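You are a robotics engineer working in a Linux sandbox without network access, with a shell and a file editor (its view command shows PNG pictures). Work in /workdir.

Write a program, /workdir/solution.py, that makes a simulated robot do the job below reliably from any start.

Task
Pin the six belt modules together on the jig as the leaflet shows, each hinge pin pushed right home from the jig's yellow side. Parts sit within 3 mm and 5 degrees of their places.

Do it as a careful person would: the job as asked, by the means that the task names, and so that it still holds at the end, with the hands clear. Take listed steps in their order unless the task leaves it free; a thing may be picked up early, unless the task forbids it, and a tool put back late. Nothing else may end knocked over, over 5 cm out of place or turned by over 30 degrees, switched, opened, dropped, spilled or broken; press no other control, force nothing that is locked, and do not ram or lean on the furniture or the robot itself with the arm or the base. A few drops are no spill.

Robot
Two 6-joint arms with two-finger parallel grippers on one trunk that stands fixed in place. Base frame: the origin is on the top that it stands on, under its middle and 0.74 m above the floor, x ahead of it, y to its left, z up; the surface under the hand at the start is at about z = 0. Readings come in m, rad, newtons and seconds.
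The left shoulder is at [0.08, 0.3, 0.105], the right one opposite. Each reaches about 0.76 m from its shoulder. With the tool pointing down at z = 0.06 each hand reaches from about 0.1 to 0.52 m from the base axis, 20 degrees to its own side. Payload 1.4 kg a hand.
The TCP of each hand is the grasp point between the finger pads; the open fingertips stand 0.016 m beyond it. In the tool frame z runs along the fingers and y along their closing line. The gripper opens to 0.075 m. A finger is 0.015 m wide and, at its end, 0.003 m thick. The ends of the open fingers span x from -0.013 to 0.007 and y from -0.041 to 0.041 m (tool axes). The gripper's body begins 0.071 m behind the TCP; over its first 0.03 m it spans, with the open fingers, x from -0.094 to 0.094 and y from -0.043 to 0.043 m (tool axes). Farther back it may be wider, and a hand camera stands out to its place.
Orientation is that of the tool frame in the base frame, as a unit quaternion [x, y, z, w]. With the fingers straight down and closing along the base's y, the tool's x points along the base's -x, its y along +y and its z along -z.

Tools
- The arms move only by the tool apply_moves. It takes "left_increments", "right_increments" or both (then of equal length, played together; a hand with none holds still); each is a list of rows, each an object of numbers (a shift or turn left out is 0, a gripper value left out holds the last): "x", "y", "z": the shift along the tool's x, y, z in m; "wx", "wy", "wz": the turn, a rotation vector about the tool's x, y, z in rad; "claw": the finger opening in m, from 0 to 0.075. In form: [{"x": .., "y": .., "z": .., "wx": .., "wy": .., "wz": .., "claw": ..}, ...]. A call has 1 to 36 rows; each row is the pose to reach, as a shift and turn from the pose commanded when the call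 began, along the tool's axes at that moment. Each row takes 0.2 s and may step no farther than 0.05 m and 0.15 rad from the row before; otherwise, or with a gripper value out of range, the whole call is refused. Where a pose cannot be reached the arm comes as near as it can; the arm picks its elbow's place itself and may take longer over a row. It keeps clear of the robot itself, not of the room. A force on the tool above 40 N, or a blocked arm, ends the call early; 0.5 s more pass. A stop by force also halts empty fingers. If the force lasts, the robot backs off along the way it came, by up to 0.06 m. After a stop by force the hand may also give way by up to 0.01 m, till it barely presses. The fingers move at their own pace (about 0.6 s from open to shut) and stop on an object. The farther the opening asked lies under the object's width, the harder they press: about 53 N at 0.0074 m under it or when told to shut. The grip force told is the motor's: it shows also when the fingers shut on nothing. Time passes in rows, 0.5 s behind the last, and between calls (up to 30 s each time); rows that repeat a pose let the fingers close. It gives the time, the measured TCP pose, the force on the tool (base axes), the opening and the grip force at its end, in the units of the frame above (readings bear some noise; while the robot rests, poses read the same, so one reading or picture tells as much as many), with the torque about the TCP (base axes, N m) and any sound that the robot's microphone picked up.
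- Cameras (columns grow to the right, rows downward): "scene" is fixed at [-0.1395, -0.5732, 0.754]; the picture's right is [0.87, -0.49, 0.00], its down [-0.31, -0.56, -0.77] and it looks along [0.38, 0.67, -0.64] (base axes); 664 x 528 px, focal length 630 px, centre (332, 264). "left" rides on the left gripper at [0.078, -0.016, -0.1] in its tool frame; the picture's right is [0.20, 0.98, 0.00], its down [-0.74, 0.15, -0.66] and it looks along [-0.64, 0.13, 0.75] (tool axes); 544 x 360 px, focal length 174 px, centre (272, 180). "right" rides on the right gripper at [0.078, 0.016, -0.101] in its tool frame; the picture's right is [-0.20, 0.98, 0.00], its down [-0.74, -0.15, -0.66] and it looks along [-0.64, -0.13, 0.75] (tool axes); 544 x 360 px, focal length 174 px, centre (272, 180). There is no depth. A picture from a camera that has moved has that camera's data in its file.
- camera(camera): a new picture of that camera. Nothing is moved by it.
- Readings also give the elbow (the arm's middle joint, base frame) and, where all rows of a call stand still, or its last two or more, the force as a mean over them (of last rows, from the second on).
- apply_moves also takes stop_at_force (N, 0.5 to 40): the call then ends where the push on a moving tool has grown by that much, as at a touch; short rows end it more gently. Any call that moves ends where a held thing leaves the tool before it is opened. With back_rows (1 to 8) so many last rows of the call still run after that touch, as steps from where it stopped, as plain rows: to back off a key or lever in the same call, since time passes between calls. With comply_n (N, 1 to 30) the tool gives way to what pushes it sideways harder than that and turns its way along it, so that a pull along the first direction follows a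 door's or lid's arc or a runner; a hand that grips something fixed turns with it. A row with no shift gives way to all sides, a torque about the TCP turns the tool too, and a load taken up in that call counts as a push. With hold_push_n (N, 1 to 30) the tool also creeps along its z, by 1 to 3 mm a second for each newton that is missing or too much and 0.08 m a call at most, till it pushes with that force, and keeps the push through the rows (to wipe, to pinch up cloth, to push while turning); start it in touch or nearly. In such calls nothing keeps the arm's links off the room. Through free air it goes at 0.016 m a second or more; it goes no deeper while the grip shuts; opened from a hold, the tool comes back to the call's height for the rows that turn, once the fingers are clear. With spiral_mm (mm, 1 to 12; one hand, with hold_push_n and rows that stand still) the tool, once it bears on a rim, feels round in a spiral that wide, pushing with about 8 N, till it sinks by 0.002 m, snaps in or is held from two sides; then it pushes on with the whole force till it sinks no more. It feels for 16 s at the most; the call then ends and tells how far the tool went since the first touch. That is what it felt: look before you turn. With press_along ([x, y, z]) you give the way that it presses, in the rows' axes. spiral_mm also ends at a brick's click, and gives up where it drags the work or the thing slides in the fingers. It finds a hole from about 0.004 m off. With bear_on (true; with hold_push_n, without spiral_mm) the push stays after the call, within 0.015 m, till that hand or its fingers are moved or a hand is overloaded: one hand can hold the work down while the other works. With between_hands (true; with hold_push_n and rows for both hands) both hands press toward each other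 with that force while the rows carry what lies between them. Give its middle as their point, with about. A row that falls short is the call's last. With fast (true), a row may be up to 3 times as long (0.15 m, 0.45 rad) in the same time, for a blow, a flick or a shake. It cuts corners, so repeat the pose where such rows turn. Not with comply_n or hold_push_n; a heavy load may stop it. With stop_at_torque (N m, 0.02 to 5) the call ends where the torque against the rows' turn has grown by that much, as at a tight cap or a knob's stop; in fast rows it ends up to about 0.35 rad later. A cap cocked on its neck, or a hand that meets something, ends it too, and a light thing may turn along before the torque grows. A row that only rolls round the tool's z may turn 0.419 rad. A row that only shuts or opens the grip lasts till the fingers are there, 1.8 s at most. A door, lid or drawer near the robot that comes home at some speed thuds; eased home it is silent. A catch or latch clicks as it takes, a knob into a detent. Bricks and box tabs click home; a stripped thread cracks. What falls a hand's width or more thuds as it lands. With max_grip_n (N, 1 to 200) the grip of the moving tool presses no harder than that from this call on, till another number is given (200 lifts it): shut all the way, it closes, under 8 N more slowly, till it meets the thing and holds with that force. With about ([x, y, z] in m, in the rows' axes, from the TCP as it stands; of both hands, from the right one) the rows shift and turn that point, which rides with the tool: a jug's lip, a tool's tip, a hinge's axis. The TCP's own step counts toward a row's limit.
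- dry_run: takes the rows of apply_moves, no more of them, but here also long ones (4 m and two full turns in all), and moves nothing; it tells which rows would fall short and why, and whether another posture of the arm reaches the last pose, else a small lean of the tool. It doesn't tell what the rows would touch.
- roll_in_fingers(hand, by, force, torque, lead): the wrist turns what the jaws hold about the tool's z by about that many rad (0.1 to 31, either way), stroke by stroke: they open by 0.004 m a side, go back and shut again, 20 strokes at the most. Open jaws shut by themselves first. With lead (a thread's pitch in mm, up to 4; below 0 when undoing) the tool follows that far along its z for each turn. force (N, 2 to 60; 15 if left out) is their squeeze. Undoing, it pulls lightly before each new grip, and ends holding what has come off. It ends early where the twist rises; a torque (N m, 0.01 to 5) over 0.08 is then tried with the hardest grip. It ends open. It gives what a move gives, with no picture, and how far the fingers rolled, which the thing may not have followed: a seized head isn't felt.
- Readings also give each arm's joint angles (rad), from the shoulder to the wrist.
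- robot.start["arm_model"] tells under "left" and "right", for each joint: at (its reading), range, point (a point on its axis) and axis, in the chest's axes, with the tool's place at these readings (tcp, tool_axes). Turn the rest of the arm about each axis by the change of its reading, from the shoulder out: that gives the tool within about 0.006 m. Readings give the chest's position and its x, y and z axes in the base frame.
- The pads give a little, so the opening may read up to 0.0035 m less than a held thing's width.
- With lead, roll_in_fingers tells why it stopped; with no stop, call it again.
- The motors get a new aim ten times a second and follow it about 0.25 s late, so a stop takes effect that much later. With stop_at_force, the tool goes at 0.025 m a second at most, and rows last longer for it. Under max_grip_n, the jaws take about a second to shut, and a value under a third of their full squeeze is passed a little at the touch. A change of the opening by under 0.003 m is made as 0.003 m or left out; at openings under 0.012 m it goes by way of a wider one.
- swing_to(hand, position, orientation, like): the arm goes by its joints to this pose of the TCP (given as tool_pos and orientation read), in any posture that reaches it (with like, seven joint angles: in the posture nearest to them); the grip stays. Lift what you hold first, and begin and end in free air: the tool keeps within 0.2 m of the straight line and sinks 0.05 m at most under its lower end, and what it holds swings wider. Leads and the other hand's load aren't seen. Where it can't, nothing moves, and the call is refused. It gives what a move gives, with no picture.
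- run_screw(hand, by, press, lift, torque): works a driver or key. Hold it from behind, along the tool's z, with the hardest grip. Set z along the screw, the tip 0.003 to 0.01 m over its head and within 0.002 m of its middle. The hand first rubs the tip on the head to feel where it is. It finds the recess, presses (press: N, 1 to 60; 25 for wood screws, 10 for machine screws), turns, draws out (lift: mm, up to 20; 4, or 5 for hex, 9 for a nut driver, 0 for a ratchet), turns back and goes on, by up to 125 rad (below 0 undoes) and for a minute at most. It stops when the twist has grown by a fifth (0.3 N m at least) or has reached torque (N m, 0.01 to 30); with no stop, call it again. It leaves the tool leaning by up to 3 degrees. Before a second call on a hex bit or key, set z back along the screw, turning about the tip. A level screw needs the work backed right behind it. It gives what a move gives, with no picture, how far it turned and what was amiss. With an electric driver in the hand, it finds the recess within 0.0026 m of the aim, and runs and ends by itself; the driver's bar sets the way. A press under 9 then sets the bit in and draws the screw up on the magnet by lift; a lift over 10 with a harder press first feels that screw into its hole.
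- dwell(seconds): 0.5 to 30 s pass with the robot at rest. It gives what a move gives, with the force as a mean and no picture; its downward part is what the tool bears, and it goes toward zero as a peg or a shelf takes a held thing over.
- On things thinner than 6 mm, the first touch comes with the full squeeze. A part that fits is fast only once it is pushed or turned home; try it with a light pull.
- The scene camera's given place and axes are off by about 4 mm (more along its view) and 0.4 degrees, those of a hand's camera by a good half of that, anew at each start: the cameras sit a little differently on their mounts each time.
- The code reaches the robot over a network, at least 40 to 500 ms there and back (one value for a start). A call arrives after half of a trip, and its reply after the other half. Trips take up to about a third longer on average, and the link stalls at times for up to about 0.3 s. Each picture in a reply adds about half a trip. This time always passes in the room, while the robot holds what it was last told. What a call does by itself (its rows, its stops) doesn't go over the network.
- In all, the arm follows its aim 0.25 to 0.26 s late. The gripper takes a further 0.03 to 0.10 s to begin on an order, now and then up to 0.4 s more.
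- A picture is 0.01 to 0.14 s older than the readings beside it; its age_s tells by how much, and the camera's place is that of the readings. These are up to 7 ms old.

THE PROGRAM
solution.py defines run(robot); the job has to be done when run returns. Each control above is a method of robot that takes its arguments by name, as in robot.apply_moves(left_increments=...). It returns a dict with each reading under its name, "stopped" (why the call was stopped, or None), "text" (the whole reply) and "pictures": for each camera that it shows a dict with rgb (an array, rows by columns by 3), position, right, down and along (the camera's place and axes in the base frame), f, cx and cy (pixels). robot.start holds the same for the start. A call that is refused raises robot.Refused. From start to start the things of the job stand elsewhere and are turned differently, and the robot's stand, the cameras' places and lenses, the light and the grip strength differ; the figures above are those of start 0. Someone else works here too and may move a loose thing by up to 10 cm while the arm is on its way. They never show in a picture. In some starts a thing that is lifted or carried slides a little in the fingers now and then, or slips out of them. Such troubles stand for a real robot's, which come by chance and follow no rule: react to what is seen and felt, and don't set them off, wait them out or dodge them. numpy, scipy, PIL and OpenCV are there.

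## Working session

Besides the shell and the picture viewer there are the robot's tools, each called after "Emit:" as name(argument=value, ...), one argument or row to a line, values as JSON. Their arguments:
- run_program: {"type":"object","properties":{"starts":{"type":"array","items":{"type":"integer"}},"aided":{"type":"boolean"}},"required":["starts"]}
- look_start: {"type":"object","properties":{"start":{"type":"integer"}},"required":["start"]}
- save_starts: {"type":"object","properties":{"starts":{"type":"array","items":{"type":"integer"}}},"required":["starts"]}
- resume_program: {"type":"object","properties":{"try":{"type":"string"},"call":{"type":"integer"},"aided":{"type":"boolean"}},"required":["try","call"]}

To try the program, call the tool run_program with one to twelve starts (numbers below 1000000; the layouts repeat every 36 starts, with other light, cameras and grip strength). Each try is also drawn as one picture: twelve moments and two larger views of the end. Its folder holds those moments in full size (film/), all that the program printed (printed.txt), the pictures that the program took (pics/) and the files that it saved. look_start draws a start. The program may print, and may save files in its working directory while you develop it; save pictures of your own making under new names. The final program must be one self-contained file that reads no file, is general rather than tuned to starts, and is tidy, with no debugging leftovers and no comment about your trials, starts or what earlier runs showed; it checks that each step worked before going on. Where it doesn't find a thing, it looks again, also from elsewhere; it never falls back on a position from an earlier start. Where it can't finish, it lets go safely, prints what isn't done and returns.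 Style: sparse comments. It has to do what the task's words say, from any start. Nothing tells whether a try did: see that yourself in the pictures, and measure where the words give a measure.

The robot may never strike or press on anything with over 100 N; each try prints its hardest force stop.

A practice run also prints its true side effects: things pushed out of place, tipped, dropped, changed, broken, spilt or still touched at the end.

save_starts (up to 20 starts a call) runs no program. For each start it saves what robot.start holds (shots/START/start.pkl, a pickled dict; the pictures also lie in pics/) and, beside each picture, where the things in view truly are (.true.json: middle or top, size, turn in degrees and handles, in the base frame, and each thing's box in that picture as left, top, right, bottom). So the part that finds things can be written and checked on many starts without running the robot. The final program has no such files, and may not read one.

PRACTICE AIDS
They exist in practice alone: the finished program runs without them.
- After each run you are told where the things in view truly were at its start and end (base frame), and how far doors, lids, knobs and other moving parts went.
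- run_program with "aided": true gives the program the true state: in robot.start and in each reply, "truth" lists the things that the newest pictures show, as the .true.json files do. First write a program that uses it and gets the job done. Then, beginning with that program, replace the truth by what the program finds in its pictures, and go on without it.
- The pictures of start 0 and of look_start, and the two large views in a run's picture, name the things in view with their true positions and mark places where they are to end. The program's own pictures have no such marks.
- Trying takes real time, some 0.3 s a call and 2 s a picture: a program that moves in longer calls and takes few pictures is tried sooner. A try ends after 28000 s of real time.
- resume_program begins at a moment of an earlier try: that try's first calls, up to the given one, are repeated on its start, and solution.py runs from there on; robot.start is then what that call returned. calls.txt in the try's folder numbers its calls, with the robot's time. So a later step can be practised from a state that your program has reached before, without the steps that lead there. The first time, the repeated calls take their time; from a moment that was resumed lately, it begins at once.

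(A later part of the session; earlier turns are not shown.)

View /workdir/tmp/a.png

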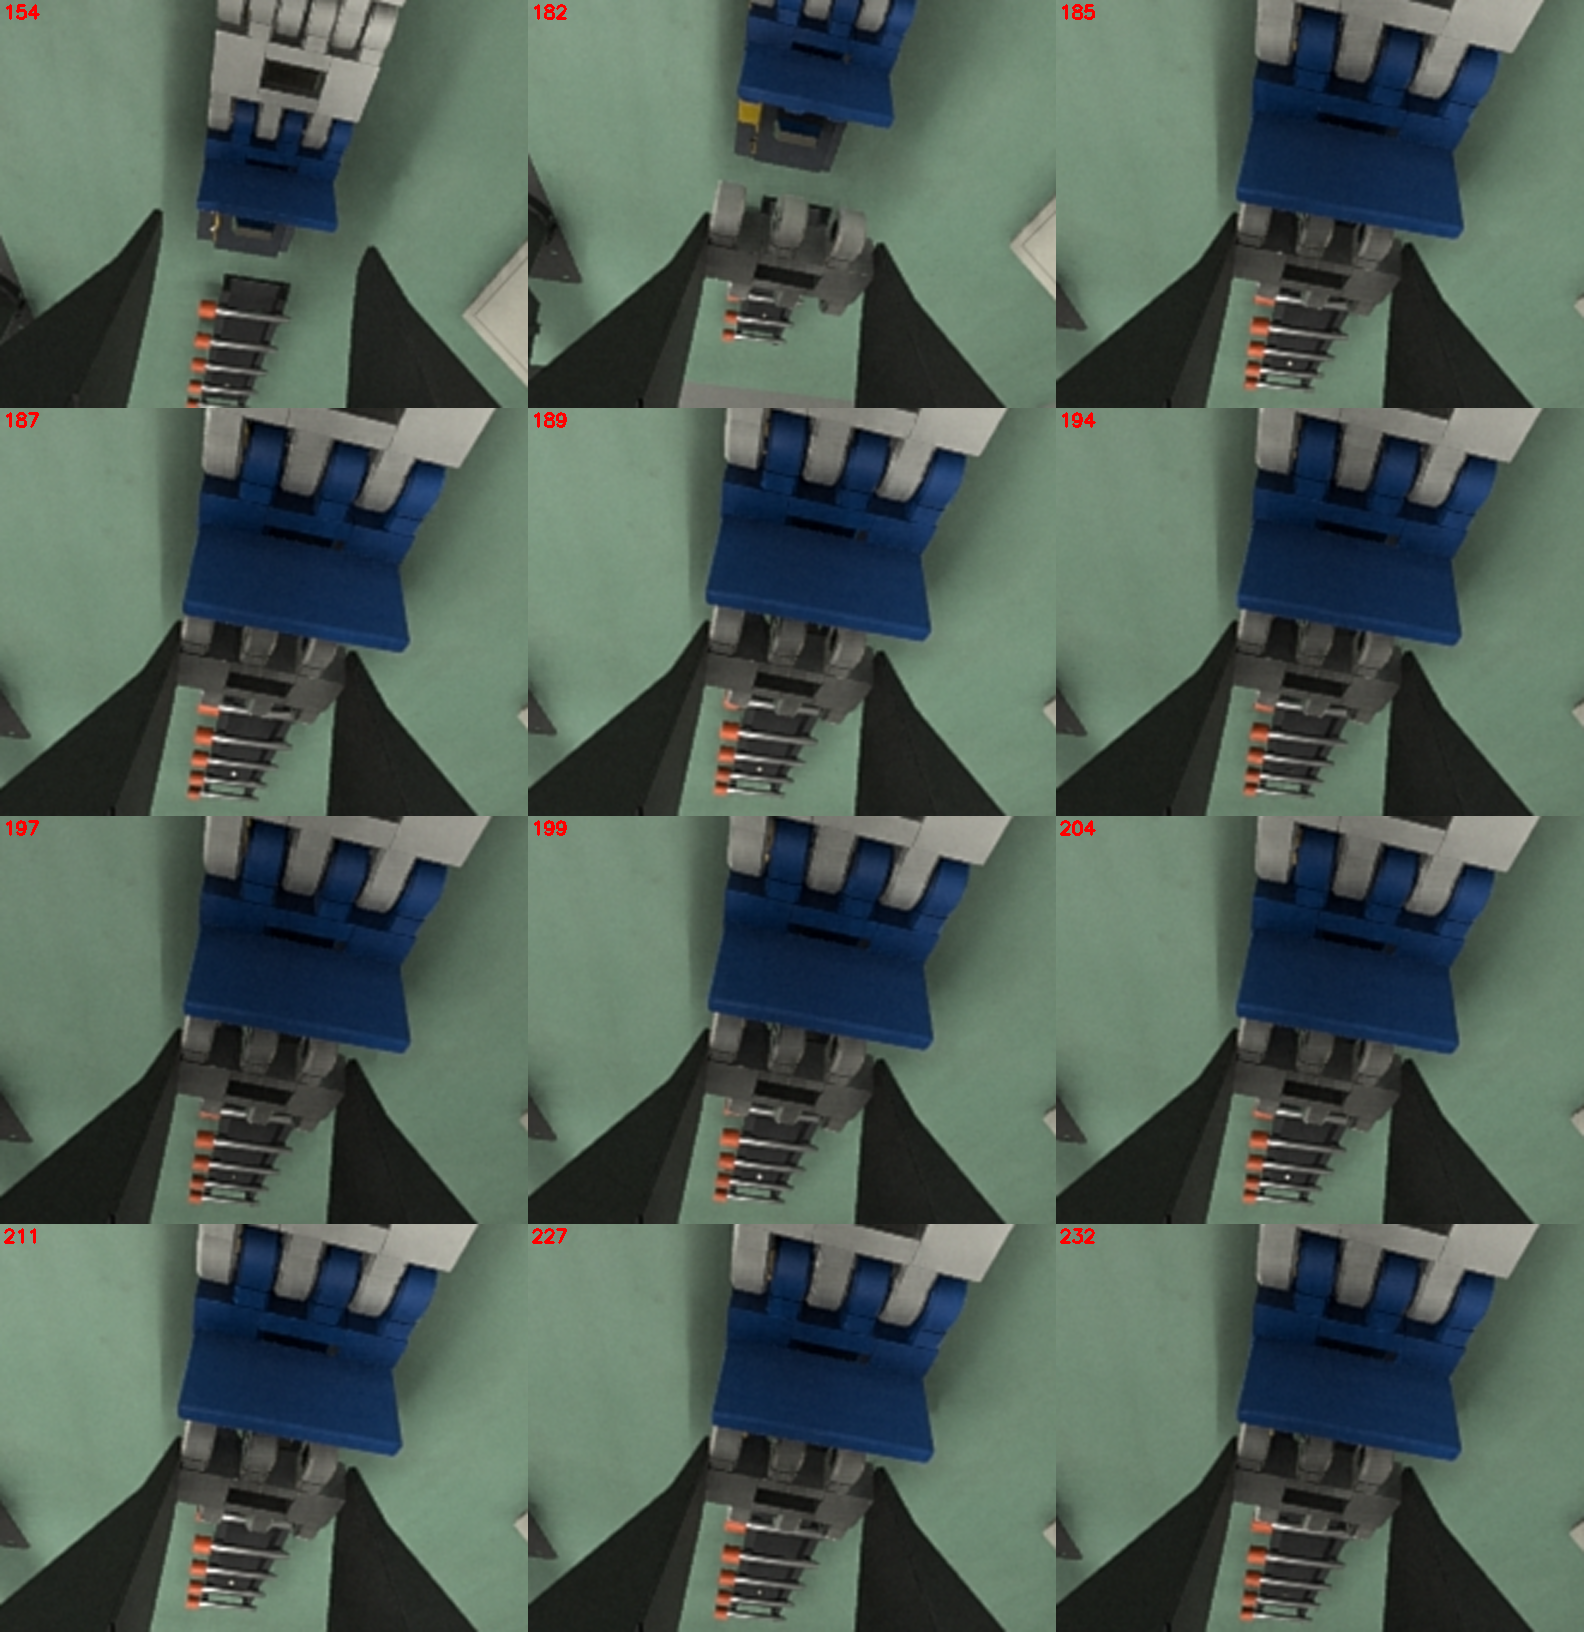

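```bash
cd /workdir && cat src/c_shapes.py src/h_plan.py
```

```text
# ---------------------------------------------------------------- shapes (drawn in mm)

MM = 0.001
TABLE, WHITE, BLUE, YELLOW, ORANGE, DARK, STEEL, OTHER = range(8)


def box(x0, x1, y0, y1, z0, z1):
    return np.array(list(itertools.product((x0, x1), (y0, y1), (z0, z1))), float)


def lathe(profile, y=0.0, sides=16):
    angles = (np.arange(sides) + .5) * 2 * np.pi / sides
    return np.array([(x, y + 1.006 * r * np.cos(a), 1.006 * r * np.sin(a)) for x, r in profile for a in angles])


class Solid:
    """A convex piece of one colour."""

    def __init__(self, corners, colour, outlined=True):
        self.corners, self.colour, self.edges = corners * MM, colour, []
        hull = ConvexHull(self.corners)
        self.planes = np.unique(hull.equations.round(7), axis=0)
        self.centre = self.corners.mean(0)
        self.radius = norm(self.corners - self.centre).max()
        normals = hull.equations[:, :3]
        for i, k in itertools.product(range(len(normals) * outlined), range(3)):
            j = hull.neighbors[i, k]
            if j > i and normals[i] @ normals[j] < .9999:
                self.edges.append((*self.corners[np.delete(hull.simplices[i], k)], normals[i], normals[j]))

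    def outside(self, points):
        """A lower bound of the distance; below zero inside."""
        beyond = norm(np.maximum(np.maximum(self.corners.min(0) - points, points - self.corners.max(0)), 0))
        return np.maximum((points @ self.planes[:, :3].T + self.planes[:, 3]).max(-1), np.where(beyond > 0, beyond, -1))

    def entry(self, origin, rays):
        slope = rays @ self.planes[:, :3].T
        with np.errstate(divide="ignore", invalid="ignore"):
            t = -(self.planes[:, :3] @ origin + self.planes[:, 3]) / slope
        near, far = np.where(slope < 0, t, 0).max(1), np.where(slope > 0, t, np.inf).min(1)
        return np.where(near < far - 1e-4, near, np.inf)


class Shape:
    """Solids with sample points on their edges, and coarser blocks to keep clear of."""

    def __init__(self, solids, blocks=(), spacing=1.5 * MM):
        self.solids, self.blocks = solids, [Solid(b, OTHER, False) for b in blocks]
        self.corners = np.vstack([s.corners for s in solids])
        samples = [np.zeros((0, 13))]
        for solid in solids:
            twins = [s for s in solids if s is not solid and s.colour == solid.colour]
            rows = [np.r_[a + (b - a) * (k + .5) / n, unit(b - a), n1, n2, norm(b - a) / n]
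                    for a, b, n1, n2 in solid.edges for n in [round(norm(b - a) / spacing)] for k in range(n)]
            rows = np.reshape(rows, (-1, 13))
            for twin in twins:
                rows = rows[twin.outside(rows[:, :3]) > 1e-5]
            samples.append(rows)
        self.points, self.tangents, self.faces_a, self.faces_b, lengths = np.split(np.vstack(samples), [3, 6, 9, 12], 1)
        self.lengths = lengths[:, 0]


def module_shape(colour):
    """x runs along the hinges; the origin is the middle of the slot."""
    solids, blocks = [], [box(-27.5, 27.5, -10.2, 10.2, -8, 8)]
    for turn in ([1, 1, 1], [-1, -1, 1]):
        solids += [Solid(box(11, 27.5, -10.2, 10.2, -7.9, 7.9) * turn, colour),
                   Solid(box(-11, 11, 5, 10.2, -7.9, 7.9) * turn, colour)]
        for x in (23.3, 4.65, -14.):
            solids += [Solid(lathe([(x - 4.2, 7.6), (x + 4.2, 7.6)], 19.1) * turn, colour),
                       Solid(box(x - 4.2, x + 4.2, 10.2, 19.1, -7.45, 7.45) * turn, colour, False)]
        blocks.append(lathe([(-18.2, 7.8), (27.5, 7.8)], 19.1, 8) * turn)
    if colour == BLUE:
        blocks.append(box(-26.8, 26.8, -2.3, 2.3, 7.9, 35.9))
        solids.append(Solid(blocks[-1], colour))
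    return Shape(solids, blocks)


def jig_shape():
    blocks = [box(-29.6, 29.6, -149.7, 149.7, 0, 5.1), box(-17.9, 17.9, -124.6, 124.6, 5.1, 35.2)]
    solids = [Solid(b, DARK) for b in blocks]
    solids += [Solid(box(-29.7, -17.9, -125, 125, 5.1, 5.3), YELLOW), Solid(box(-18.1, -17.9, -125, 125, 5.7, 29.5), YELLOW)]
    for y in PEGS / MM:
        peg = np.vstack([box(-10.5, 10.5, -4.5, 4.5, 35.2, 43.2), box(-8.65, 8.65, -2.7, 2.7, 49.4, 49.4)])
        solids.append(Solid(peg + y * Y, STEEL))
    return Shape(solids, blocks + [box(-10.5, 10.5, -99.5, 99.5, 35.2, 49.4)], 2 * MM)


def pin_shape():
    """x runs from the head to the tip."""
    head, shaft = [(-34, 6), (-22, 6)], [(-22, 2.58), (28, 2.58), (34, 1.2)]
    return Shape([Solid(lathe(head), ORANGE), Solid(lathe(shaft, sides=12), STEEL)],
                 [lathe(head, sides=8), lathe(shaft, sides=8)], 1.0 * MM)


def rack_shape():
    rails = (-23.7, -17.8), (17.3, 23)
    blocks = [box(-24.1, 26.5, -104.6, 104.6, .8, 3.7)] + [box(*x, -104.5, 104.5, 3.7, 17.1) for x in rails]
    middles = [y * Y for y in CRADLES[:, 1] / MM]
    lugs = [box(*x, 3.6 * side, 6.1 * side, 17.1, 20.8) + y for x in rails for y in middles for side in (1, -1)]
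    return Shape([Solid(b, DARK) for b in blocks + lugs], blocks + [box(*rails[0], -6.5, 6.5, 17, 22) + y for y in middles], 2 * MM)


def leaflet_shape():
    """The printed side faces -x; the origin is the middle of its foot."""
    prism = np.array([(x, y, z) for y in (-210, 210) for x, z in ((0, 0), (193, 0), (116, 265), (108, 265))], float)
    return Shape([Solid(prism, OTHER, False)], [prism])


def finger_shape(side):
    """In the tool's axes, with the pad at y = 0."""
    cuts = [[(6, 0, 14.2), (6, 2.7, 14.2), (-5.8, 0, 13.3), (-5.8, 2.7, 13.3)],
            [(6.4, .7, -12.8), (6.4, 7.3, -12.8), (-29.6, .9, -12.8), (-29.6, 3.6, -12.8)],
            [(6.4, 3.4, -54.5), (6.4, 24.8, -54.5), (-57.5, 2.3, -54.5), (-57.5, 5, -54.5)]]
    solids = [Solid(np.array(a + b) * [1, side, 1], DARK) for a, b in zip(cuts, cuts[1:])]
    blocks = [np.array(cuts[0] + cuts[1]), np.vstack([box(-31, 6.4, 1, 9, -12.8, -12.8), box(-60, 6.4, 3, 25, -54.5, -54.5)])]
    return Shape(solids + [Solid(box(-60, 8, 1, 27, -71, -54.5) * [1, side, 1], DARK, False)], blocks, 2 * MM)


PEGS = (2.5 - np.arange(6)) * 38 * MM
HINGES = (PEGS[1:] + PEGS[:-1]) / 2
BELT = (WHITE, BLUE, WHITE, WHITE, BLUE, WHITE)     # the leaflet's order, from the left
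BELT_HEIGHT, BELT_HALF_WIDTH, MODULE_HALF_HEIGHT = 43.2 * MM, 27.5 * MM, 8 * MM
PIN_HALF, PIN_NECK, HEAD_MIDDLE, HEAD_RADIUS = 34 * MM, -22 * MM, -28 * MM, 6 * MM
CRADLES = np.array([(-3.4, y, 20.6) for y in (86, 41, 0, -45, -86)]) * MM

SHAPES = {WHITE: module_shape(WHITE), BLUE: module_shape(BLUE), ORANGE: pin_shape(), "jig": jig_shape(),
          "rack": rack_shape(), "leaflet": leaflet_shape(), "finger+": finger_shape(1), "finger-": finger_shape(-1),
          "palm": Shape([Solid(box(-94, 12, -45, 45, -92, -57), DARK, False)])}


# ---------------------------------------------------------------- ways to hold and to push

FINGERTIP = 14.5 * MM * Z
FINGER_RIM = skin(SHAPES["finger+"].solids[:1], .5 * MM)
ABOVE = 18 * MM                     # at this height over its seat a module clears its neighbours
LET_GO = np.array([22, 28, 31.5, 34.5, 38]) * MM    # how far from home a pin may be left
TIPPING = 36.5 * MM                 # farther out than this, it tips a module that isn't pinned on its other side


def holding(tip, yaw, tilt=0.0):
    """The tool's pose in a part's axes: the fingertip at a place, turned about the vertical, then about the pads' axis."""
    return pose(tip, rot(yaw * Z) @ DOWN @ rot(tilt * Y)) @ pose(-FINGERTIP)


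def raised(T, height):
    return pose(height * Z) @ T


def drawn(T, distance):
    return T @ pose(-distance * Z)


def afloat(tools, height):
    """Lifts tool poses until the fingertips are this far above the table."""
    tips = np.vstack([(FINGER_RIM + 6 * MM * Y) * [1, side, 1] for side in (1, -1)])
    lift = np.maximum(height - carry(tools, tips)[..., 2].min(-1), 0)
    return tools + np.multiply.outer(lift, pose(Z) - pose())


def hover(T):
    return drawn(raised(T, ABOVE), 40 * MM)


def pusher(yaw, half, slope, lean, roll):
    """Shut fingers behind a pin's head, by the half width and the slope of their leading side."""
    slant = max(slope - lean, 0)
    edge = pose([-PIN_HALF - 11 * MM * np.tan(slant), 0, -5 * MM], rot(-lean * Y))
    return turned(roll * X) @ edge @ holding(-half * X, yaw), 4 * slant ** 2 + .3 * (lean ** 2 + roll ** 2)


def pin_grip(yaw, tilt, depth, shaft=None):
    """On a pin's head, or on its shaft from a given point on; costly if the pads get little of it."""
    grip = holding(np.zeros(3), yaw, tilt)
    grip = raised(grip, -depth - carry(grip, FINGER_RIM)[:, 2].min())
    x, _, z = carry(grip, FINGER_RIM).T
    low, under = x[z < 2.5 * MM], x[z < -1 * MM]
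    if shaft is None:
        shift = min(PIN_NECK - (2 if yaw else 3.5) * MM - low.max(), HEAD_MIDDLE - (under.min() + under.max()) / 2)
        under = np.clip(under + shift, -PIN_HALF, PIN_NECK)
    else:
        shift = max(shaft - low.min(), PIN_NECK + 2 * MM - x[z < 7 * MM].min())
    price = tilt ** 2 + 3 * ramp(np.ptp(under), 8 * MM, 2.5 * MM) ** 2 + .7 * (depth < 6 * MM) + (depth < 3.5 * MM)
    price += 2 * (shaft is not None)
    return pose(shift * X) @ grip, price, 12 * MM if shaft is None else 5.4 * MM


def table_of(choices):
    return tuple(map(np.array, zip(*choices)))


# Grips with their prices and widths, turns of the part under the hand, openings to come with, and ways to be laid down.
Handling = collections.namedtuple("Handling", "grips prices widths turns turn_prices openings leans yaws")
MODULE = Handling(*table_of((holding([0, 0, -2.5 * MM], yaw, tilt), 2 * tilt ** 2 + abs(np.cos(yaw)), 55.2 * MM)
                            for yaw in degrees(0, 270, 90) for tilt in degrees(-48, 48, 6)),
                  *table_of((turned(yaw * Z), 3 * bool(yaw)) for yaw in degrees(-12, 12, 12)),
                  [71 * MM], pose(MODULE_HALF_HEIGHT * Z)[None], degrees(0, 300, 60))
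PIN = Handling(*table_of(pin_grip(yaw, tilt, *np.array(where) * MM) for where in ([7.5], [5], [6, -11], [3.8, -16], [3.2, -8])
                         for yaw, most in ((0, 24), (np.pi, 40)) for tilt in degrees(-40, most, 8)),
               *table_of((turned(roll * X), 1.5 * roll ** 2 + 9 * roll ** 4) for roll in degrees(-60, 60, 20)),
               [24 * MM, 18 * MM, 13 * MM],
               np.array([pose([PIN_HALF, 0, 2.2 * MM], rot((PIN_SLOPE + lean) * Y)) @ pose(-PIN_HALF * X)
                         for lean in degrees(0, 60, 20)]),
               degrees(0, 315, 45))
HANDLING = {WHITE: MODULE, BLUE: MODULE, ORANGE: PIN}
FLIPS = np.array([pose(), turned(np.pi * Z)])
ROLLS = table_of((turned(roll * X), .5 * roll ** 2) for roll in degrees(-70, 70, 10))
PUSHERS = table_of(pusher(yaw, half * MM, slope, lean, roll) for lean in degrees(-30, 40, 10) for roll in degrees(-75, 75, 15)
                   for yaw, half, slope in ((0, 5.8, .73), (np.pi / 2, 2.7, .17), (np.pi, 6, 0), (-np.pi / 2, 2.7, .17)))
OUTLOOKS = table_of((turned(yaw * Z) @ pose(R=DOWN @ rot(tilt * Y)) @ pose([-.02, 0, -.12]), tilt ** 2)
                    for yaw in degrees(0, 330, 30) for tilt in degrees(-40, 40, 20))


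# ---------------------------------------------------------------- choosing among them

def cheapest(costs):
    return costs.min(), np.unravel_index(costs.argmin(), costs.shape)


def letting_go(tools):
    return (drawn(tools, 14 * MM), 18 * MM), (tools, 18 * MM), (tools, 5 * MM)


class Ways:
    """The ways (arm, variant, grip) to pass a row of stations (tool poses, opening), and how awkward each is."""

    def __init__(self, scene, stations, extra, ignore=()):
        self.scene, self.stations, self.rehearsed = scene, stations, set()
        self.costs = np.array([self.rate(arm, ignore) for arm in scene.arms]) + extra if stations else extra

    def rate(self, arm, ignore):
        qs = np.array([joints_for(arm.hand, tools.reshape(-1, 4, 4)) for tools, _ in self.stations])
        spare = np.minimum(slack(qs - arm.bias.value), np.nan_to_num(qs[..., 2]) - .36).min(0)
        good = spare > .025
        room = np.ones((3, len(good)))
        for q, (_, width) in zip(qs[::-1], self.stations[::-1]):
            if good.any():
                room[:, good] = np.minimum(arm.room(q[good], width, ignore=ignore, alone=True), room[:, good])
                good &= (room.T > [2 * MM, .3 * MM, 3 * MM]).all(1)
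        stretch = ramp(np.nan_to_num(qs[..., 2]).min(0), 1.1, .4)
        squeeze = ramp(room[[0, 1, 2, 2]].T, np.array([.025, .003, .035, .013]), 0) ** 2 @ [3, 1.5, 3, 12]
        cost = 2 * ramp(spare, .15, 0) ** 2 + stretch ** 2 + squeeze
        return np.where(good, cost, np.inf).reshape(self.stations[0][0].shape[:2])

    def works(self, way):
        """Whether there is a route to the first station; if not, the way is struck out."""
        if self.stations and way not in self.rehearsed:
            self.rehearsed.add(way)
            arm, (tools, width) = self.scene.arms[way[0]], self.stations[0]
            self.scene.make_way(arm)
            try:
                arm.route(arm.posture(tools[way[1:]]), width, [0])
            except Trouble:
                self.costs[way] = np.inf
                log('   refused', arm.hand, way[1:])
        return np.isfinite(self.costs[way])


def settle(chains, patience=80):
    """The cheapest chain of legs that works, as (cost, chain, ways). The Ways of one leg share arm and grip."""
    def choice(chain):
        total, picks = len(chain) - 1, []
        for leg in chain:
            cost, (a, k) = cheapest(sum(ways.costs.min(1) for ways in leg))
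            total += cost
            picks += [(a, ways.costs[a, :, k].argmin(), k) for ways in leg]
        return total, chain, picks

    for _ in range(patience * bool(chains)):
        cost, chain, picks = min(map(choice, chains), key=lambda found: found[0])
        if np.isinf(cost):
            break
        if all(ways.works(way) for ways, way in zip(sum(chain, []), picks)):
            return cost, chain, picks
    return np.inf, None, None


Plan = collections.namedtuple("Plan", "part arm opening turn grip width variant site")


class Planner:
    def __init__(self, scene):
        self.scene, self.rng, self.unrest = scene, np.random.default_rng(0), 0.0

    def ways(self, stations, extra=0.0, ignore=()):
        ways = Ways(self.scene, stations, extra, ignore)
        ways.costs += self.unrest * self.rng.random(ways.costs.shape[::2])[:, None]
        return ways

    def single(self, stations, extra, ignore=()):
        """The best (cost, arm, number) among tool poses, the nearer to where the arm stands the better."""
        ways = self.ways([(tools[None], width) for tools, width in stations], extra, ignore)
        for costs, arm in zip(ways.costs, self.scene.arms):
            costs += .08 * np.nan_to_num(norm(joints_for(arm.hand, stations[0][0]) - arm.q))
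        cost, _, picks = settle([[[ways]]])
        return (cost, self.scene.arms[picks[0][0]], picks[0][2]) if picks else (cost, None, None)

    def at_rest(self, part, tools, extra=0.0, opening=None):
        """Ways to take or leave a part with the tool at these poses (variant, grip)."""
        handling = HANDLING[part.kind]
        wide, shut = opening or handling.openings[0], handling.widths.max() - MM
        return self.ways([(hover(tools), wide), (raised(tools, ABOVE), wide), (tools, shut), (tools, wide)], extra, [part])

    def taking(self, part):
        """Ways to pick a part up; in a tight place, with a narrower opening and off its middle."""
        handling, found = HANDLING[part.kind], []
        for tight, opening in enumerate(handling.openings):
            asides = np.array([0, 2.2, -2.2][:3 if tight else 1]) * MM
            turns = np.concatenate([handling.turns @ pose(aside * Y) for aside in asides])
            play = (opening - handling.widths) / 2 - np.repeat(abs(asides), len(handling.turns))[:, None]
            prices = handling.prices + np.tile(handling.turn_prices, len(asides))[:, None] + 2 * tight + 2 * ramp(play, 3 * MM, MM)
            tools = (part.pose @ turns)[:, None] @ handling.grips
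            found.append(self.at_rest(part, tools, np.where(play > MM, prices, np.inf), opening))
            if part.parent or found[-1].costs.min() < 4:
                break
        return min(found, key=lambda ways: ways.costs.min())

    def pushing(self, number, out, pins=()):
        home, behind = (self.scene.hinge(number, d) @ PUSHERS[0] for d in (0, out + 4 * MM))
        return self.single([(raised(behind, ABOVE), 0), (behind, 0), (home, 0)], PUSHERS[1], pins)

    def feeding(self, number, grips, prices):
        """Ways to start a pin into its hinge; the variants are where it is let go and how the hand is rolled."""
        tools = ROLLS[0][:, None] @ grips
        front = np.concatenate([self.scene.hinge(number, self.scene.run_up(number)) @ tools] * len(LET_GO))
        end = np.concatenate([self.scene.hinge(number, out) @ tools for out in LET_GO])
        stations = [(raised(front, ABOVE), 12 * MM), (front, 12 * MM), *letting_go(end)]
        return self.ways(stations, (prices[:, None] + ROLLS[1]).reshape(-1, 1))

    def righting(self, pin, number):
        """A grip on a pin that droops from its hinge, from which it can be fed on."""
        holds, wide = PIN.turns[:, None] @ PIN.grips, PIN.openings[0]
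        tools, end = pin.pose @ holds, self.scene.hinge(number, LET_GO[1]) @ holds
        stations = [(hover(tools), wide), (tools, wide), *letting_go(end)]
        _, _, picks = settle([[[self.ways(stations, PIN.prices + PIN.turn_prices[:, None], [pin])]]])
        if not picks:
            raise NoWay("no hand can get at a drooping pin")
        a, turn, k = picks[0]
        log('RIGHT', self.scene.arms[a].hand, turn, k)
        return Plan(pin, self.scene.arms[a], wide, PIN.turns[turn], PIN.grips[k], PIN.widths[k], None, None)

    def clearings(self, part):
        """Free places on the table among the things of the job, the nearest to the jig first."""
        scene = self.scene
        spots = np.array([(x, scene.jig.place[1] + y, 12 * MM) for x in np.arange(.15, .56, .05) for y in np.arange(-.48, .5, .06)])
        spots = spots[(scene.elbow_room(spots, part) > .06) & (norm(spots - BASES[:, None]).min(0) > .13)]
        return spots[np.argsort(norm(spots - scene.jig.place) - np.minimum(norm(spots - BASES[:, None]).min(0), .25))]

    def sites(self, part, spots):
        return [level(*spot[:2], 0, yaw) for spot in spots for yaw in HANDLING[part.kind].yaws]

    def laying(self, part, site, grips):
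        """Ways to lay a part down: flat, or on a slant if it has swung in the fingers."""
        leans = HANDLING[part.kind].leans[:None if len(grips) == 1 else 1]
        return self.at_rest(part, afloat(site @ leans[:, None] @ grips, 3 * MM), 2. * np.arange(len(leans))[:, None])

    def resting_place(self, part):
        """Where and on which slant the hand that holds a part can lay it down."""
        holding = Ways(self.scene, [], self.holder(part))
        sites = {self.laying(part, site, inv(part.value)[None]): site for site in self.sites(part, self.clearings(part)[:20])}
        _, chain, picks = settle([[[holding, ways]] for ways in sites])
        if not chain:
            raise NoWay("there is no place to lay a part down")
        return sites[chain[0][1]], picks[1][1]

    def holder(self, part):
        return np.where([[[arm is part.parent]] for arm in self.scene.arms], 0, np.inf)

    def carry_plan(self, parts, giving, regrip):
        """Which hand takes which part how: straight to its place, or else to the table for another grip."""
        arms, handling = self.scene.arms, HANDLING[parts[0].kind]
        held = [part for part in parts if part.parent in arms]
        if held:
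            grips = inv(held[0].value)[None]
            takings = {held[0]: Ways(self.scene, [], self.holder(held[0]))}
        else:
            grips, takings = handling.grips, {part: self.taking(part) for part in parts}
        takings = {part: ways for part, ways in takings.items() if np.isfinite(ways.costs).any()}
        onward = giving(handling.grips) if takings and (regrip or not held) else None
        direct = giving(grips) if held else onward
        chains = [[[ways, direct]] for part, ways in takings.items() if part not in regrip]
        cost, chain, picks = settle(chains)
        sites = {}
        if takings and cost > 4:
            part, taking = min(takings.items(), key=lambda item: item[1].costs.min())
            onward, spots = onward or giving(handling.grips), self.clearings(part)
            for batch in np.array_split(spots, len(spots) // 5 + 1):
                for site in self.sites(part, batch):
                    putting = self.laying(part, site, grips)
                    if np.isfinite(putting.costs.min(1) + taking.costs.min(1)).any():
                        retaking = self.at_rest(part, site @ handling.leans[:1, None] @ handling.grips, handling.prices)
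                        chains.append([[taking, putting], [retaking, onward]])
                        sites[putting] = site
                cost, chain, picks = settle(chains)
                if chain:
                    break
        if not chain:
            raise NoWay("no hand can bring a part to its place")
        (a, turn, k), (_, variant, _) = picks[:2]
        part, site = next(part for part, ways in takings.items() if ways is chain[0][0]), sites.get(chain[0][1])
        log('PLAN', part.kind, part.place * 1e3, arms[a].hand, round(cost, 2), 'turn', turn, 'grip', k, 'open', chain[0][0].stations and chain[0][0].stations[-1][1], 'variant', variant, 'rest', None if site is None else site[:3, 3] * 1e3, [tuple(map(int, p)) for p in picks[2:]])
        if held:
            return Plan(part, arms[a], None, None, None, None, variant, site)
        tools, opening = chain[0][0].stations[-1]
        turn = inv(part.pose) @ tools[turn, k] @ inv(grips[k])
        return Plan(part, arms[a], opening, turn, grips[k], handling.widths[k], variant, site)
```

```bash
cd /workdir && cat src/g_scene.py
```

```text
# ---------------------------------------------------------------- finding things

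def level(x, y, z, yaw=0.0):
    return pose([x, y, z], rot(yaw * Z))


def lookout(heading, reach=0.0):
    return np.array([heading, -.35 + reach, 1.87 - 1.6 * reach, 1.42, np.pi / 2, 0])


def seat(number):
    return pose([0, PEGS[number], BELT_HEIGHT])


def head_of(T):
    return carry(T, HEAD_MIDDLE * X)


def lying(head, yaw, pitch):
    return pose(head, rot(yaw * Z) @ rot(pitch * Y)) @ pose(-HEAD_MIDDLE * X)


LYING = spread(20 * MM, .1 * MM, .001, .15)
CRADLED = np.array([1.2 * MM, .7 * MM, .3 * MM, 0, .004, .012])
SEATED = np.array([.4 * MM, .4 * MM, .1 * MM, .003, .003, .012])
HINGED = np.array([2 * MM, .5 * MM, .5 * MM, 0, 0, 0])
PIN_SLOPE = .068                    # of a pin that lies on the table
ENTRY = PIN_HALF - PIN_NECK         # how far a pin is from home when its tip meets the belt
PARKINGS = [lookout(heading, .35) for heading in np.linspace(-1.5, 0, 11)]


class Scene(World):
    def __init__(self, robot):
        super().__init__()
        self.robot, self.samples = robot, {}
        for hand in SIDE:
            Arm(self, robot, hand)
        shot = robot.start["pictures"]["scene"]
        axes = Rotation.from_matrix(np.stack([shot["right"], shot["down"], shot["along"]], 1)).as_matrix()
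        self.camera = Body(self, None, pose(shot["position"], axes), spread(4 * MM, 6 * MM, .006, .006))
        self.jig, self.rack, self.leaflet = map(self.missing, ("jig", "rack", "leaflet"))
        self.modules = [self.missing(colour) for colour in BELT]
        self.pins = [self.missing(ORANGE) for _ in HINGES]

    def missing(self, kind):
        body = Body(self, kind, pose(), np.zeros(6))
        body.present = False
        return body

    def view(self, arm=None):
        name = arm.hand if arm else "scene"
        picture = self.robot.camera(camera=name)["pictures"][name]
        samples = self.samples.setdefault(name, [])
        samples += [picture["rgb"]][:len(samples) < 4]
        return View(self, arm.camera if arm else self.camera, picture, table_colour(samples))

    def now(self):
        for arm in self.arms:
            arm.assume(*arm.latest)

    def family(self, body):
        return [body] + [b for b in self.bodies if b.parent is body]

    def on_jig(self, parts, y):
        return next((p for p in parts if p.present and p.parent is self.jig and abs(p.value[1, 3] - y) < .015), None)

    def hinge(self, number, out=0.0):
        """The pose of a pin in a hinge, so far short of home."""
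        module = self.on_jig(self.modules, PEGS[number])
        mouth = carry(module.value if module else seat(number), [-BELT_HALF_WIDTH, HINGES[0] - PEGS[0], 0])
        return self.jig.pose @ pose(mouth - (PIN_NECK + out) * X)

    def run_up(self, number):
        """How far out a pin is held while it is aimed: less where an arm's foot stands right behind it."""
        cramped = norm(head_of(self.hinge(number, ENTRY))[:2] - BASES[:, :2]).min() < .1
        return ENTRY + (3 if cramped else 5) * MM

    def out(self, pin, number):
        return -carry(inv(self.hinge(number)), pin.place)[0]

    def stray(self, pin, number):
        """How far a pin's head is off its hinge's axis."""
        return head_of(pin.pose) - head_of(self.hinge(number, self.out(pin, number)))

    def hang(self, pin, number, out, droop=0.0):
        """Puts a pin into a hinge; the further it stands out, the more it sags and sways about the mouth."""
        play, mouth = MM / max(ENTRY - 6 * MM - out, 8 * MM), (PIN_NECK + out) * X
        sag = pose(mouth) @ turned(-max(play, droop) * Y) @ pose(-mouth)
        pin.put(inv(self.jig.pose) @ self.hinge(number, out) @ sag, HINGED, self.jig)
        pin.rock(mouth, [0, .7 * play, play])

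    def make_way(self, arm):
        for other in self.arms:
            if other is not arm:
                other.park()

    def inward(self, points):
        """How far points are inside the free space: the jig is at the bench's middle, a cabinet by its near left corner."""
        (x, y), half = (self.jig.place[:2], .72) if self.jig.present else ((0, 0), 0)
        corner = (x - .19, y + .63) if self.jig.present else (.03, .39)
        return np.min([max(x + .46, .56) - points[..., 0], max(y + half, .47) - points[..., 1],
                       points[..., 1] - min(y - half, -.47), norm(np.maximum((points[..., :2] - corner) * [1, -1], 0))], 0)

    def fit(self, view, body, least=.62, tries=250):
        """Updates the belief from a picture if the body shows in it about where expected; gives the score, else 0."""
        saved, first = self.save(), Fit(view, self.family(body))
        score = first.run(tries)
        if body is self.jig and score < .85 and view.camera.parent:
            score = self.slide_jig(view, saved, first.step, score)
        if score < least:
            self.restore(saved)
        return score * (score >= least)

    def slide_jig(self, view, prior, step, score):
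        """The jig's long edges fit anywhere along it, so a poor fit is tried again from shifted places."""
        winner = self.save()
        for shift in np.array([-9, -4.5, 4.5, 9]) * MM:
            self.restore(prior)
            view.camera.parent.play.doubt(2 * PLAY)
            fit, H = Fit(view, self.family(self.jig)), self.jig.sway() - view.camera.sway()
            fit.move(step + self.cov @ H.T @ np.linalg.solve(H @ self.cov @ H.T, np.r_[shift * self.jig.pose[:3, 1], 0, 0, 0]))
            if (other := fit.run(0) - .03) > score:
                score, winner = other, self.save()
        self.restore(winner)
        return score

    def best(self, body, guesses, sigma, least=.5, tries=250):
        """Fits the body from several guesses (view, pose) and keeps the best outcome."""
        saved, winner = self.save(), None
        for view, T in guesses:
            view.recall()
            body.put(T, sigma, body.parent if body.present else None)
            score = Fit(view, self.family(body)).run(tries) * (.85 + .15 * ramp(self.shown(view, body), .1, .7))
            if score > least:
                least, winner = score, (view, self.save())
            self.restore(saved)
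        if winner:
            winner[0].recall()
            self.restore(winner[1])
        return winner and winner[0]

    def confirm(self, body, views, first):
        for view in sorted(views, key=lambda view: -self.shown(view, body)):
            if view is not first and self.shown(view, body) > .4:
                self.fit(view, body, tries=800)

    def shown(self, view, body):
        """The share of a body that a picture should show."""
        view.recall()
        seen = carry(inv(view.camera.pose) @ body.pose, body.shape.points[::10])
        uv = view.pixels(seen)
        return np.mean((seen[:, 2] > .02) & view.inside(uv) & view.at(view.beyond_gripper([body]), uv))

    def screened(self, view, load):
        """The share of a part in the hand that lies behind things on the table or before an arm."""
        points = carry(load.pose, load.shape.points[::5])
        things, sights = [body for body in self.bodies if not isinstance(body.parent, Arm)], points - view.camera.place
        behind = cast(things, view.camera.place, unit(sights))[0] < norm(sights) - 12 * MM
        return np.mean(behind | ~view.at(view.open, view.project(points)))

    def blobs(self, views, colour, height, least):
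        for view in views:
            view.recall()
            for place, area, table in view.blobs(colour, height, least):
                if table > (.5 if colour == WHITE else .2) and not (self.leaflet.present and self.behind_leaflet(view, place)):
                    yield view, place, area

    def behind_leaflet(self, view, place):
        sight = place - view.camera.place
        return cast([self.leaflet], view.camera.place, unit(sight)[None])[0][0] < norm(sight)

    def nearest_blobs(self, views, colour, height, least):
        """The nearest patch of each picture, those seen largest first."""
        blobs = [max(found, key=lambda blob: -norm(blob[1] - view.camera.place))
                 for view in views for found in [list(self.blobs([view], colour, height, least))] if found]
        return sorted(blobs, key=lambda blob: norm(blob[1] - blob[0].camera.place) / blob[0].focal ** .5)

    def find_jig(self, views):
        guesses = [(view, level(place[0] + 22 * MM, place[1] + y, 0))
                   for view, place, _ in self.nearest_blobs(views, YELLOW, 12 * MM, 1200 * MM ** 2)[:4] for y in HINGES]
        first = self.best(self.jig, guesses, [12 * MM, 15 * MM, 0, 0, 0, .04], .7, 800)
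        if first:
            self.confirm(self.jig, views, first)

    def find_rack(self, views):
        for pin, cradle in zip(self.pins, CRADLES):
            pin.put(pose(cradle), CRADLED, self.rack)
        guesses = [(view, pose(place - cradle - HEAD_MIDDLE * X))
                   for view, place, _ in self.nearest_blobs(views, ORANGE, CRADLES[0, 2], 60 * MM ** 2)[:4] for cradle in CRADLES]
        first = self.best(self.rack, guesses, [6 * MM, 6 * MM, 0, 0, 0, .04], .7, 600)
        if first:
            self.confirm(self.rack, views, first)
        for pin in self.pins:
            pin.present = self.rack.present

    def find_leaflet(self, views):
        """By its foot: paper above, table in front and beyond the ends."""
        along = np.linspace(-.2, .2, 21)
        paper = [(.41 * z, y, z) for y in along for z in (.006, .014)]
        table = [(x, y, 0) for y in along for x in (-.007, -.02)]
        ends = [[(x, side * y, 0) for y in (.22, .235) for x in (-.005, .003)] for side in (1, -1)]
        sides = [[(.41 * z, side * y, z) for y in (.19, .203) for z in (.01, .03)] for side in (1, -1)]
        parts = [(paper, WHITE, 3), (table, TABLE, 3)] + [(p, TABLE, 1) for p in ends] + [(p, WHITE, 1) for p in sides]
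        centre, size = np.array([.42, self.jig.place[1], 0]), np.array([.2, .35, .6])
        for blur, cells in ((3, (41, 29, 17)), (1, (11, 21, 11))):
            grid = centre + size * np.stack(np.meshgrid(*(np.linspace(-1, 1, n) for n in cells)), -1).reshape(-1, 3)
            poses = np.tile(pose(), (len(grid), 1, 1))
            poses[:, :2, 3], poses[:, :3, :3] = grid[:, :2], Rotation.from_rotvec(grid[:, 2:] * Z).as_matrix()
            sums = np.zeros((len(parts), 2, len(grid)))
            for view in views:
                view.recall()
                free, eye = view.beyond_gripper(), inv(view.camera.pose)
                for total, (points, colour, _) in zip(sums, parts):
                    seen = carry(np.float32(eye @ poses), np.float32(points))
                    uv = view.pixels(seen)
                    weight = (seen[..., 2] > .05) * view.inside(uv) * view.at(free, uv) / np.maximum(norm(seen), .3) ** 2
                    total += (weight * view.at(view.soft(blur), uv, colour)).mean(1), weight.mean(1)
            score = np.average(np.log((sums[:, 0] + .4) / (sums[:, 1] + 1)), 0, [part[2] for part in parts])
            centre, size = grid[score.argmax()], 2.5 * size / np.array(cells) * [1, 2, 1]
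        if np.exp(score.max()) > .6:
            self.leaflet.put(level(*centre[:2], 0, centre[2]), np.zeros(6))

    def elbow_room(self, places, but=None):
        """How far places are from the nearest known thing."""
        things = [(b.shape, b.pose) for b in self.bodies if b is not but and not isinstance(b.parent, Arm)]
        return nearness(things, places, .1, table=False)

    def spare(self, place, but=None):
        return self.elbow_room(np.array([[*place[:2], 12 * MM]]), but)[0] > 8 * MM

    def find_module(self, module, views):
        """Looks for a module of this colour that isn't accounted for: on its peg, then on the table, the nearest first."""
        if module.parent is self.jig and not self.on_jig(self.modules, module.value[1, 3]):
            module.present = True
            if any(self.shown(view, module) > .6 < self.matches(view, module) and self.fit(view, module, .65, 0) for view in views):
                return
        module.present = False
        blobs = [blob for blob in self.blobs(views, module.kind, 14 * MM, 450 * MM ** 2) if blob[2] < 9000 * MM ** 2]
        blobs.sort(key=lambda blob: norm(blob[1] - blob[0].camera.place) / blob[0].focal)
        for view, place, _ in blobs:
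            if self.spare(place):
                guesses = [(view, level(*place[:2], MODULE_HALF_HEIGHT, yaw)) for yaw in np.arange(6) * np.pi / 6]
                if self.best(module, guesses, LYING * [.4, .4, 1, 1, 1, 1], .63) and self.spare(module.place, module):
                    return
                module.present = False

    def stray_heads(self, views):
        """Orange patches that no known pin accounts for, as (view, eye, direction), the closest looks first."""
        heads, sights = [head_of(pin.pose) for pin in self.pins if pin.present], []
        for view, place, _ in self.blobs(views, ORANGE, HEAD_RADIUS, 40 * MM ** 2):
            eye = view.camera.place
            if all(norm(np.cross(head - eye, unit(place - eye))) > 9 * MM for head in heads):
                sights.append((norm(place - eye) / view.focal, view, eye, unit(place - eye)))
        return [sight[1:] for sight in sorted(sights, key=lambda sight: sight[0])]

    def unhindered(self, poses):
        """Whether a pin's shaft has room at these poses."""
        things = [(b.shape, b.pose) for b in self.bodies if not isinstance(b.parent, Arm)]
        return nearness(things, carry(poses, np.outer(np.linspace(-15, 30, 10) * MM, X)), .01).min(-1) > 1.7 * MM

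    def heads(self, views):
        """Places of stray heads that two pictures agree on, each with those pictures."""
        found = []
        for (first, eye, ray), (second, other_eye, other_ray) in itertools.combinations(self.stray_heads(views)[:8], 2):
            across = np.cross(ray, other_ray)
            if first is not second and norm(across) > .25:
                near, _, miss = np.linalg.solve(np.c_[ray, -other_ray, unit(across)], other_eye - eye)
                head = eye + near * ray + miss / 2 * unit(across)
                if abs(miss) < 6 * MM and -.004 < head[2] < .09 and all(norm(head - place) > 8 * MM for place, _ in found):
                    found.append((head, (second, first)))
        return found

    def lairs(self, pin, head):
        """Puts a pin in turn in each way that it could lie with its head here, and tells how likely that way is."""
        for n in range(len(HINGES)):
            out, *aside = carry(inv(self.hinge(n)), head) - HEAD_MIDDLE * X
            if self.on_jig(self.modules, PEGS[n]) and -ENTRY < out < 5 * MM and norm(aside) < 5 * MM - out / 2.5:
                self.hang(pin, n, -out, np.arctan2(-aside[1], 6 * MM - out) * (out < -30 * MM))
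                yield .2
        for cradle in CRADLES:
            if norm(head_of(self.rack.pose @ pose(cradle)) - head) < 8 * MM:
                pin.put(pose(cradle), CRADLED, self.rack)
                yield .08
        for yaw in degrees(0, 350, 10):
            flat = lying([*head[:2], HEAD_RADIUS], yaw, PIN_SLOPE)
            if fits := head[2] < 11 * MM and self.unhindered(flat):
                pin.put(flat, [2 * MM, 3.5 * MM, .2 * MM, 0, .003, .08])
                yield .04
            slants = np.array([lying([*head[:2], max(head[2], 7 * MM)], yaw, pitch) for pitch in np.arange(-1.3, 1, .02)])
            slants = slants[self.unhindered(slants)]
            if len(slants) and (head[2] > 8 * MM or not fits):
                pin.put(slants[-1], [2 * MM, 3.5 * MM, 4 * MM, 0, .1, .08])
                yield 0

    def find_pin(self, pin, views):
        pin.present = False
        for head, pair in self.heads(views):
            saved, least, winner = self.save(), .5, None
            for favour in self.lairs(pin, head):
                scores = []
                for view in pair:
                    view.recall()
                    scores.append(Fit(view, [pin]).run(150))
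                if np.mean(scores) + favour > least:
                    least, winner = np.mean(scores) + favour, self.save()
                self.restore(saved)
            log('   pin?', head * 1e3, round(least, 2))
            if winner:
                self.restore(winner)
                log('   found pin', pin.place * 1e3, pin.pose[:3, 0] * 100, pin.parent and pin.parent.kind)
                return

    def matches(self, view, body):
        """How well the picture bears out a part's colour where it should show; fully, if too little of it should."""
        v, u = np.nonzero(cv2.erode(view.outline(body), np.ones((3, 3))) & view.beyond_gripper([body]))
        bodies = self.bodies
        _, colour, owner = cast(bodies, view.camera.place, view.rays(np.c_[u, v]))
        own = (owner == bodies.index(body)) & (colour == body.kind)
        return view.maps[body.kind][v[own], u[own]].mean() if own.sum() > 20 else 1.0

    @property
    def lost(self):
        return [body for body in (self.jig, self.rack, *self.modules, *self.pins) if not body.present]

    def survey(self, views):
        for body, find in ((self.jig, self.find_jig), (self.rack, self.find_rack), (self.leaflet, self.find_leaflet)):
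            if self.jig.present != (body is self.jig) and not body.present:
                find(views)
        for parts, find in ((self.modules, self.find_module), (self.pins, self.find_pin)):
            for part in parts:
                if not part.present and self.rack.present:
                    find(part, views)
        self.now()

    def look_around(self, headings, reach):
        views = []
        for arm in self.arms:
            for heading in headings:
                with contextlib.suppress(Trouble, StopIteration):
                    q = next(filter(arm.indoors, (lookout(heading, reach + more) for more in (0, .12, .24))))
                    self.make_way(arm)
                    arm.go(arm.route(q, OPEN), BRISK, None if arm.load else OPEN)
                    views.append(self.view(arm))
                    Fit(views[-1], arm.fingers).run()
        self.make_way(None)
        views.append(self.view())
        self.survey(views)
        return views
```

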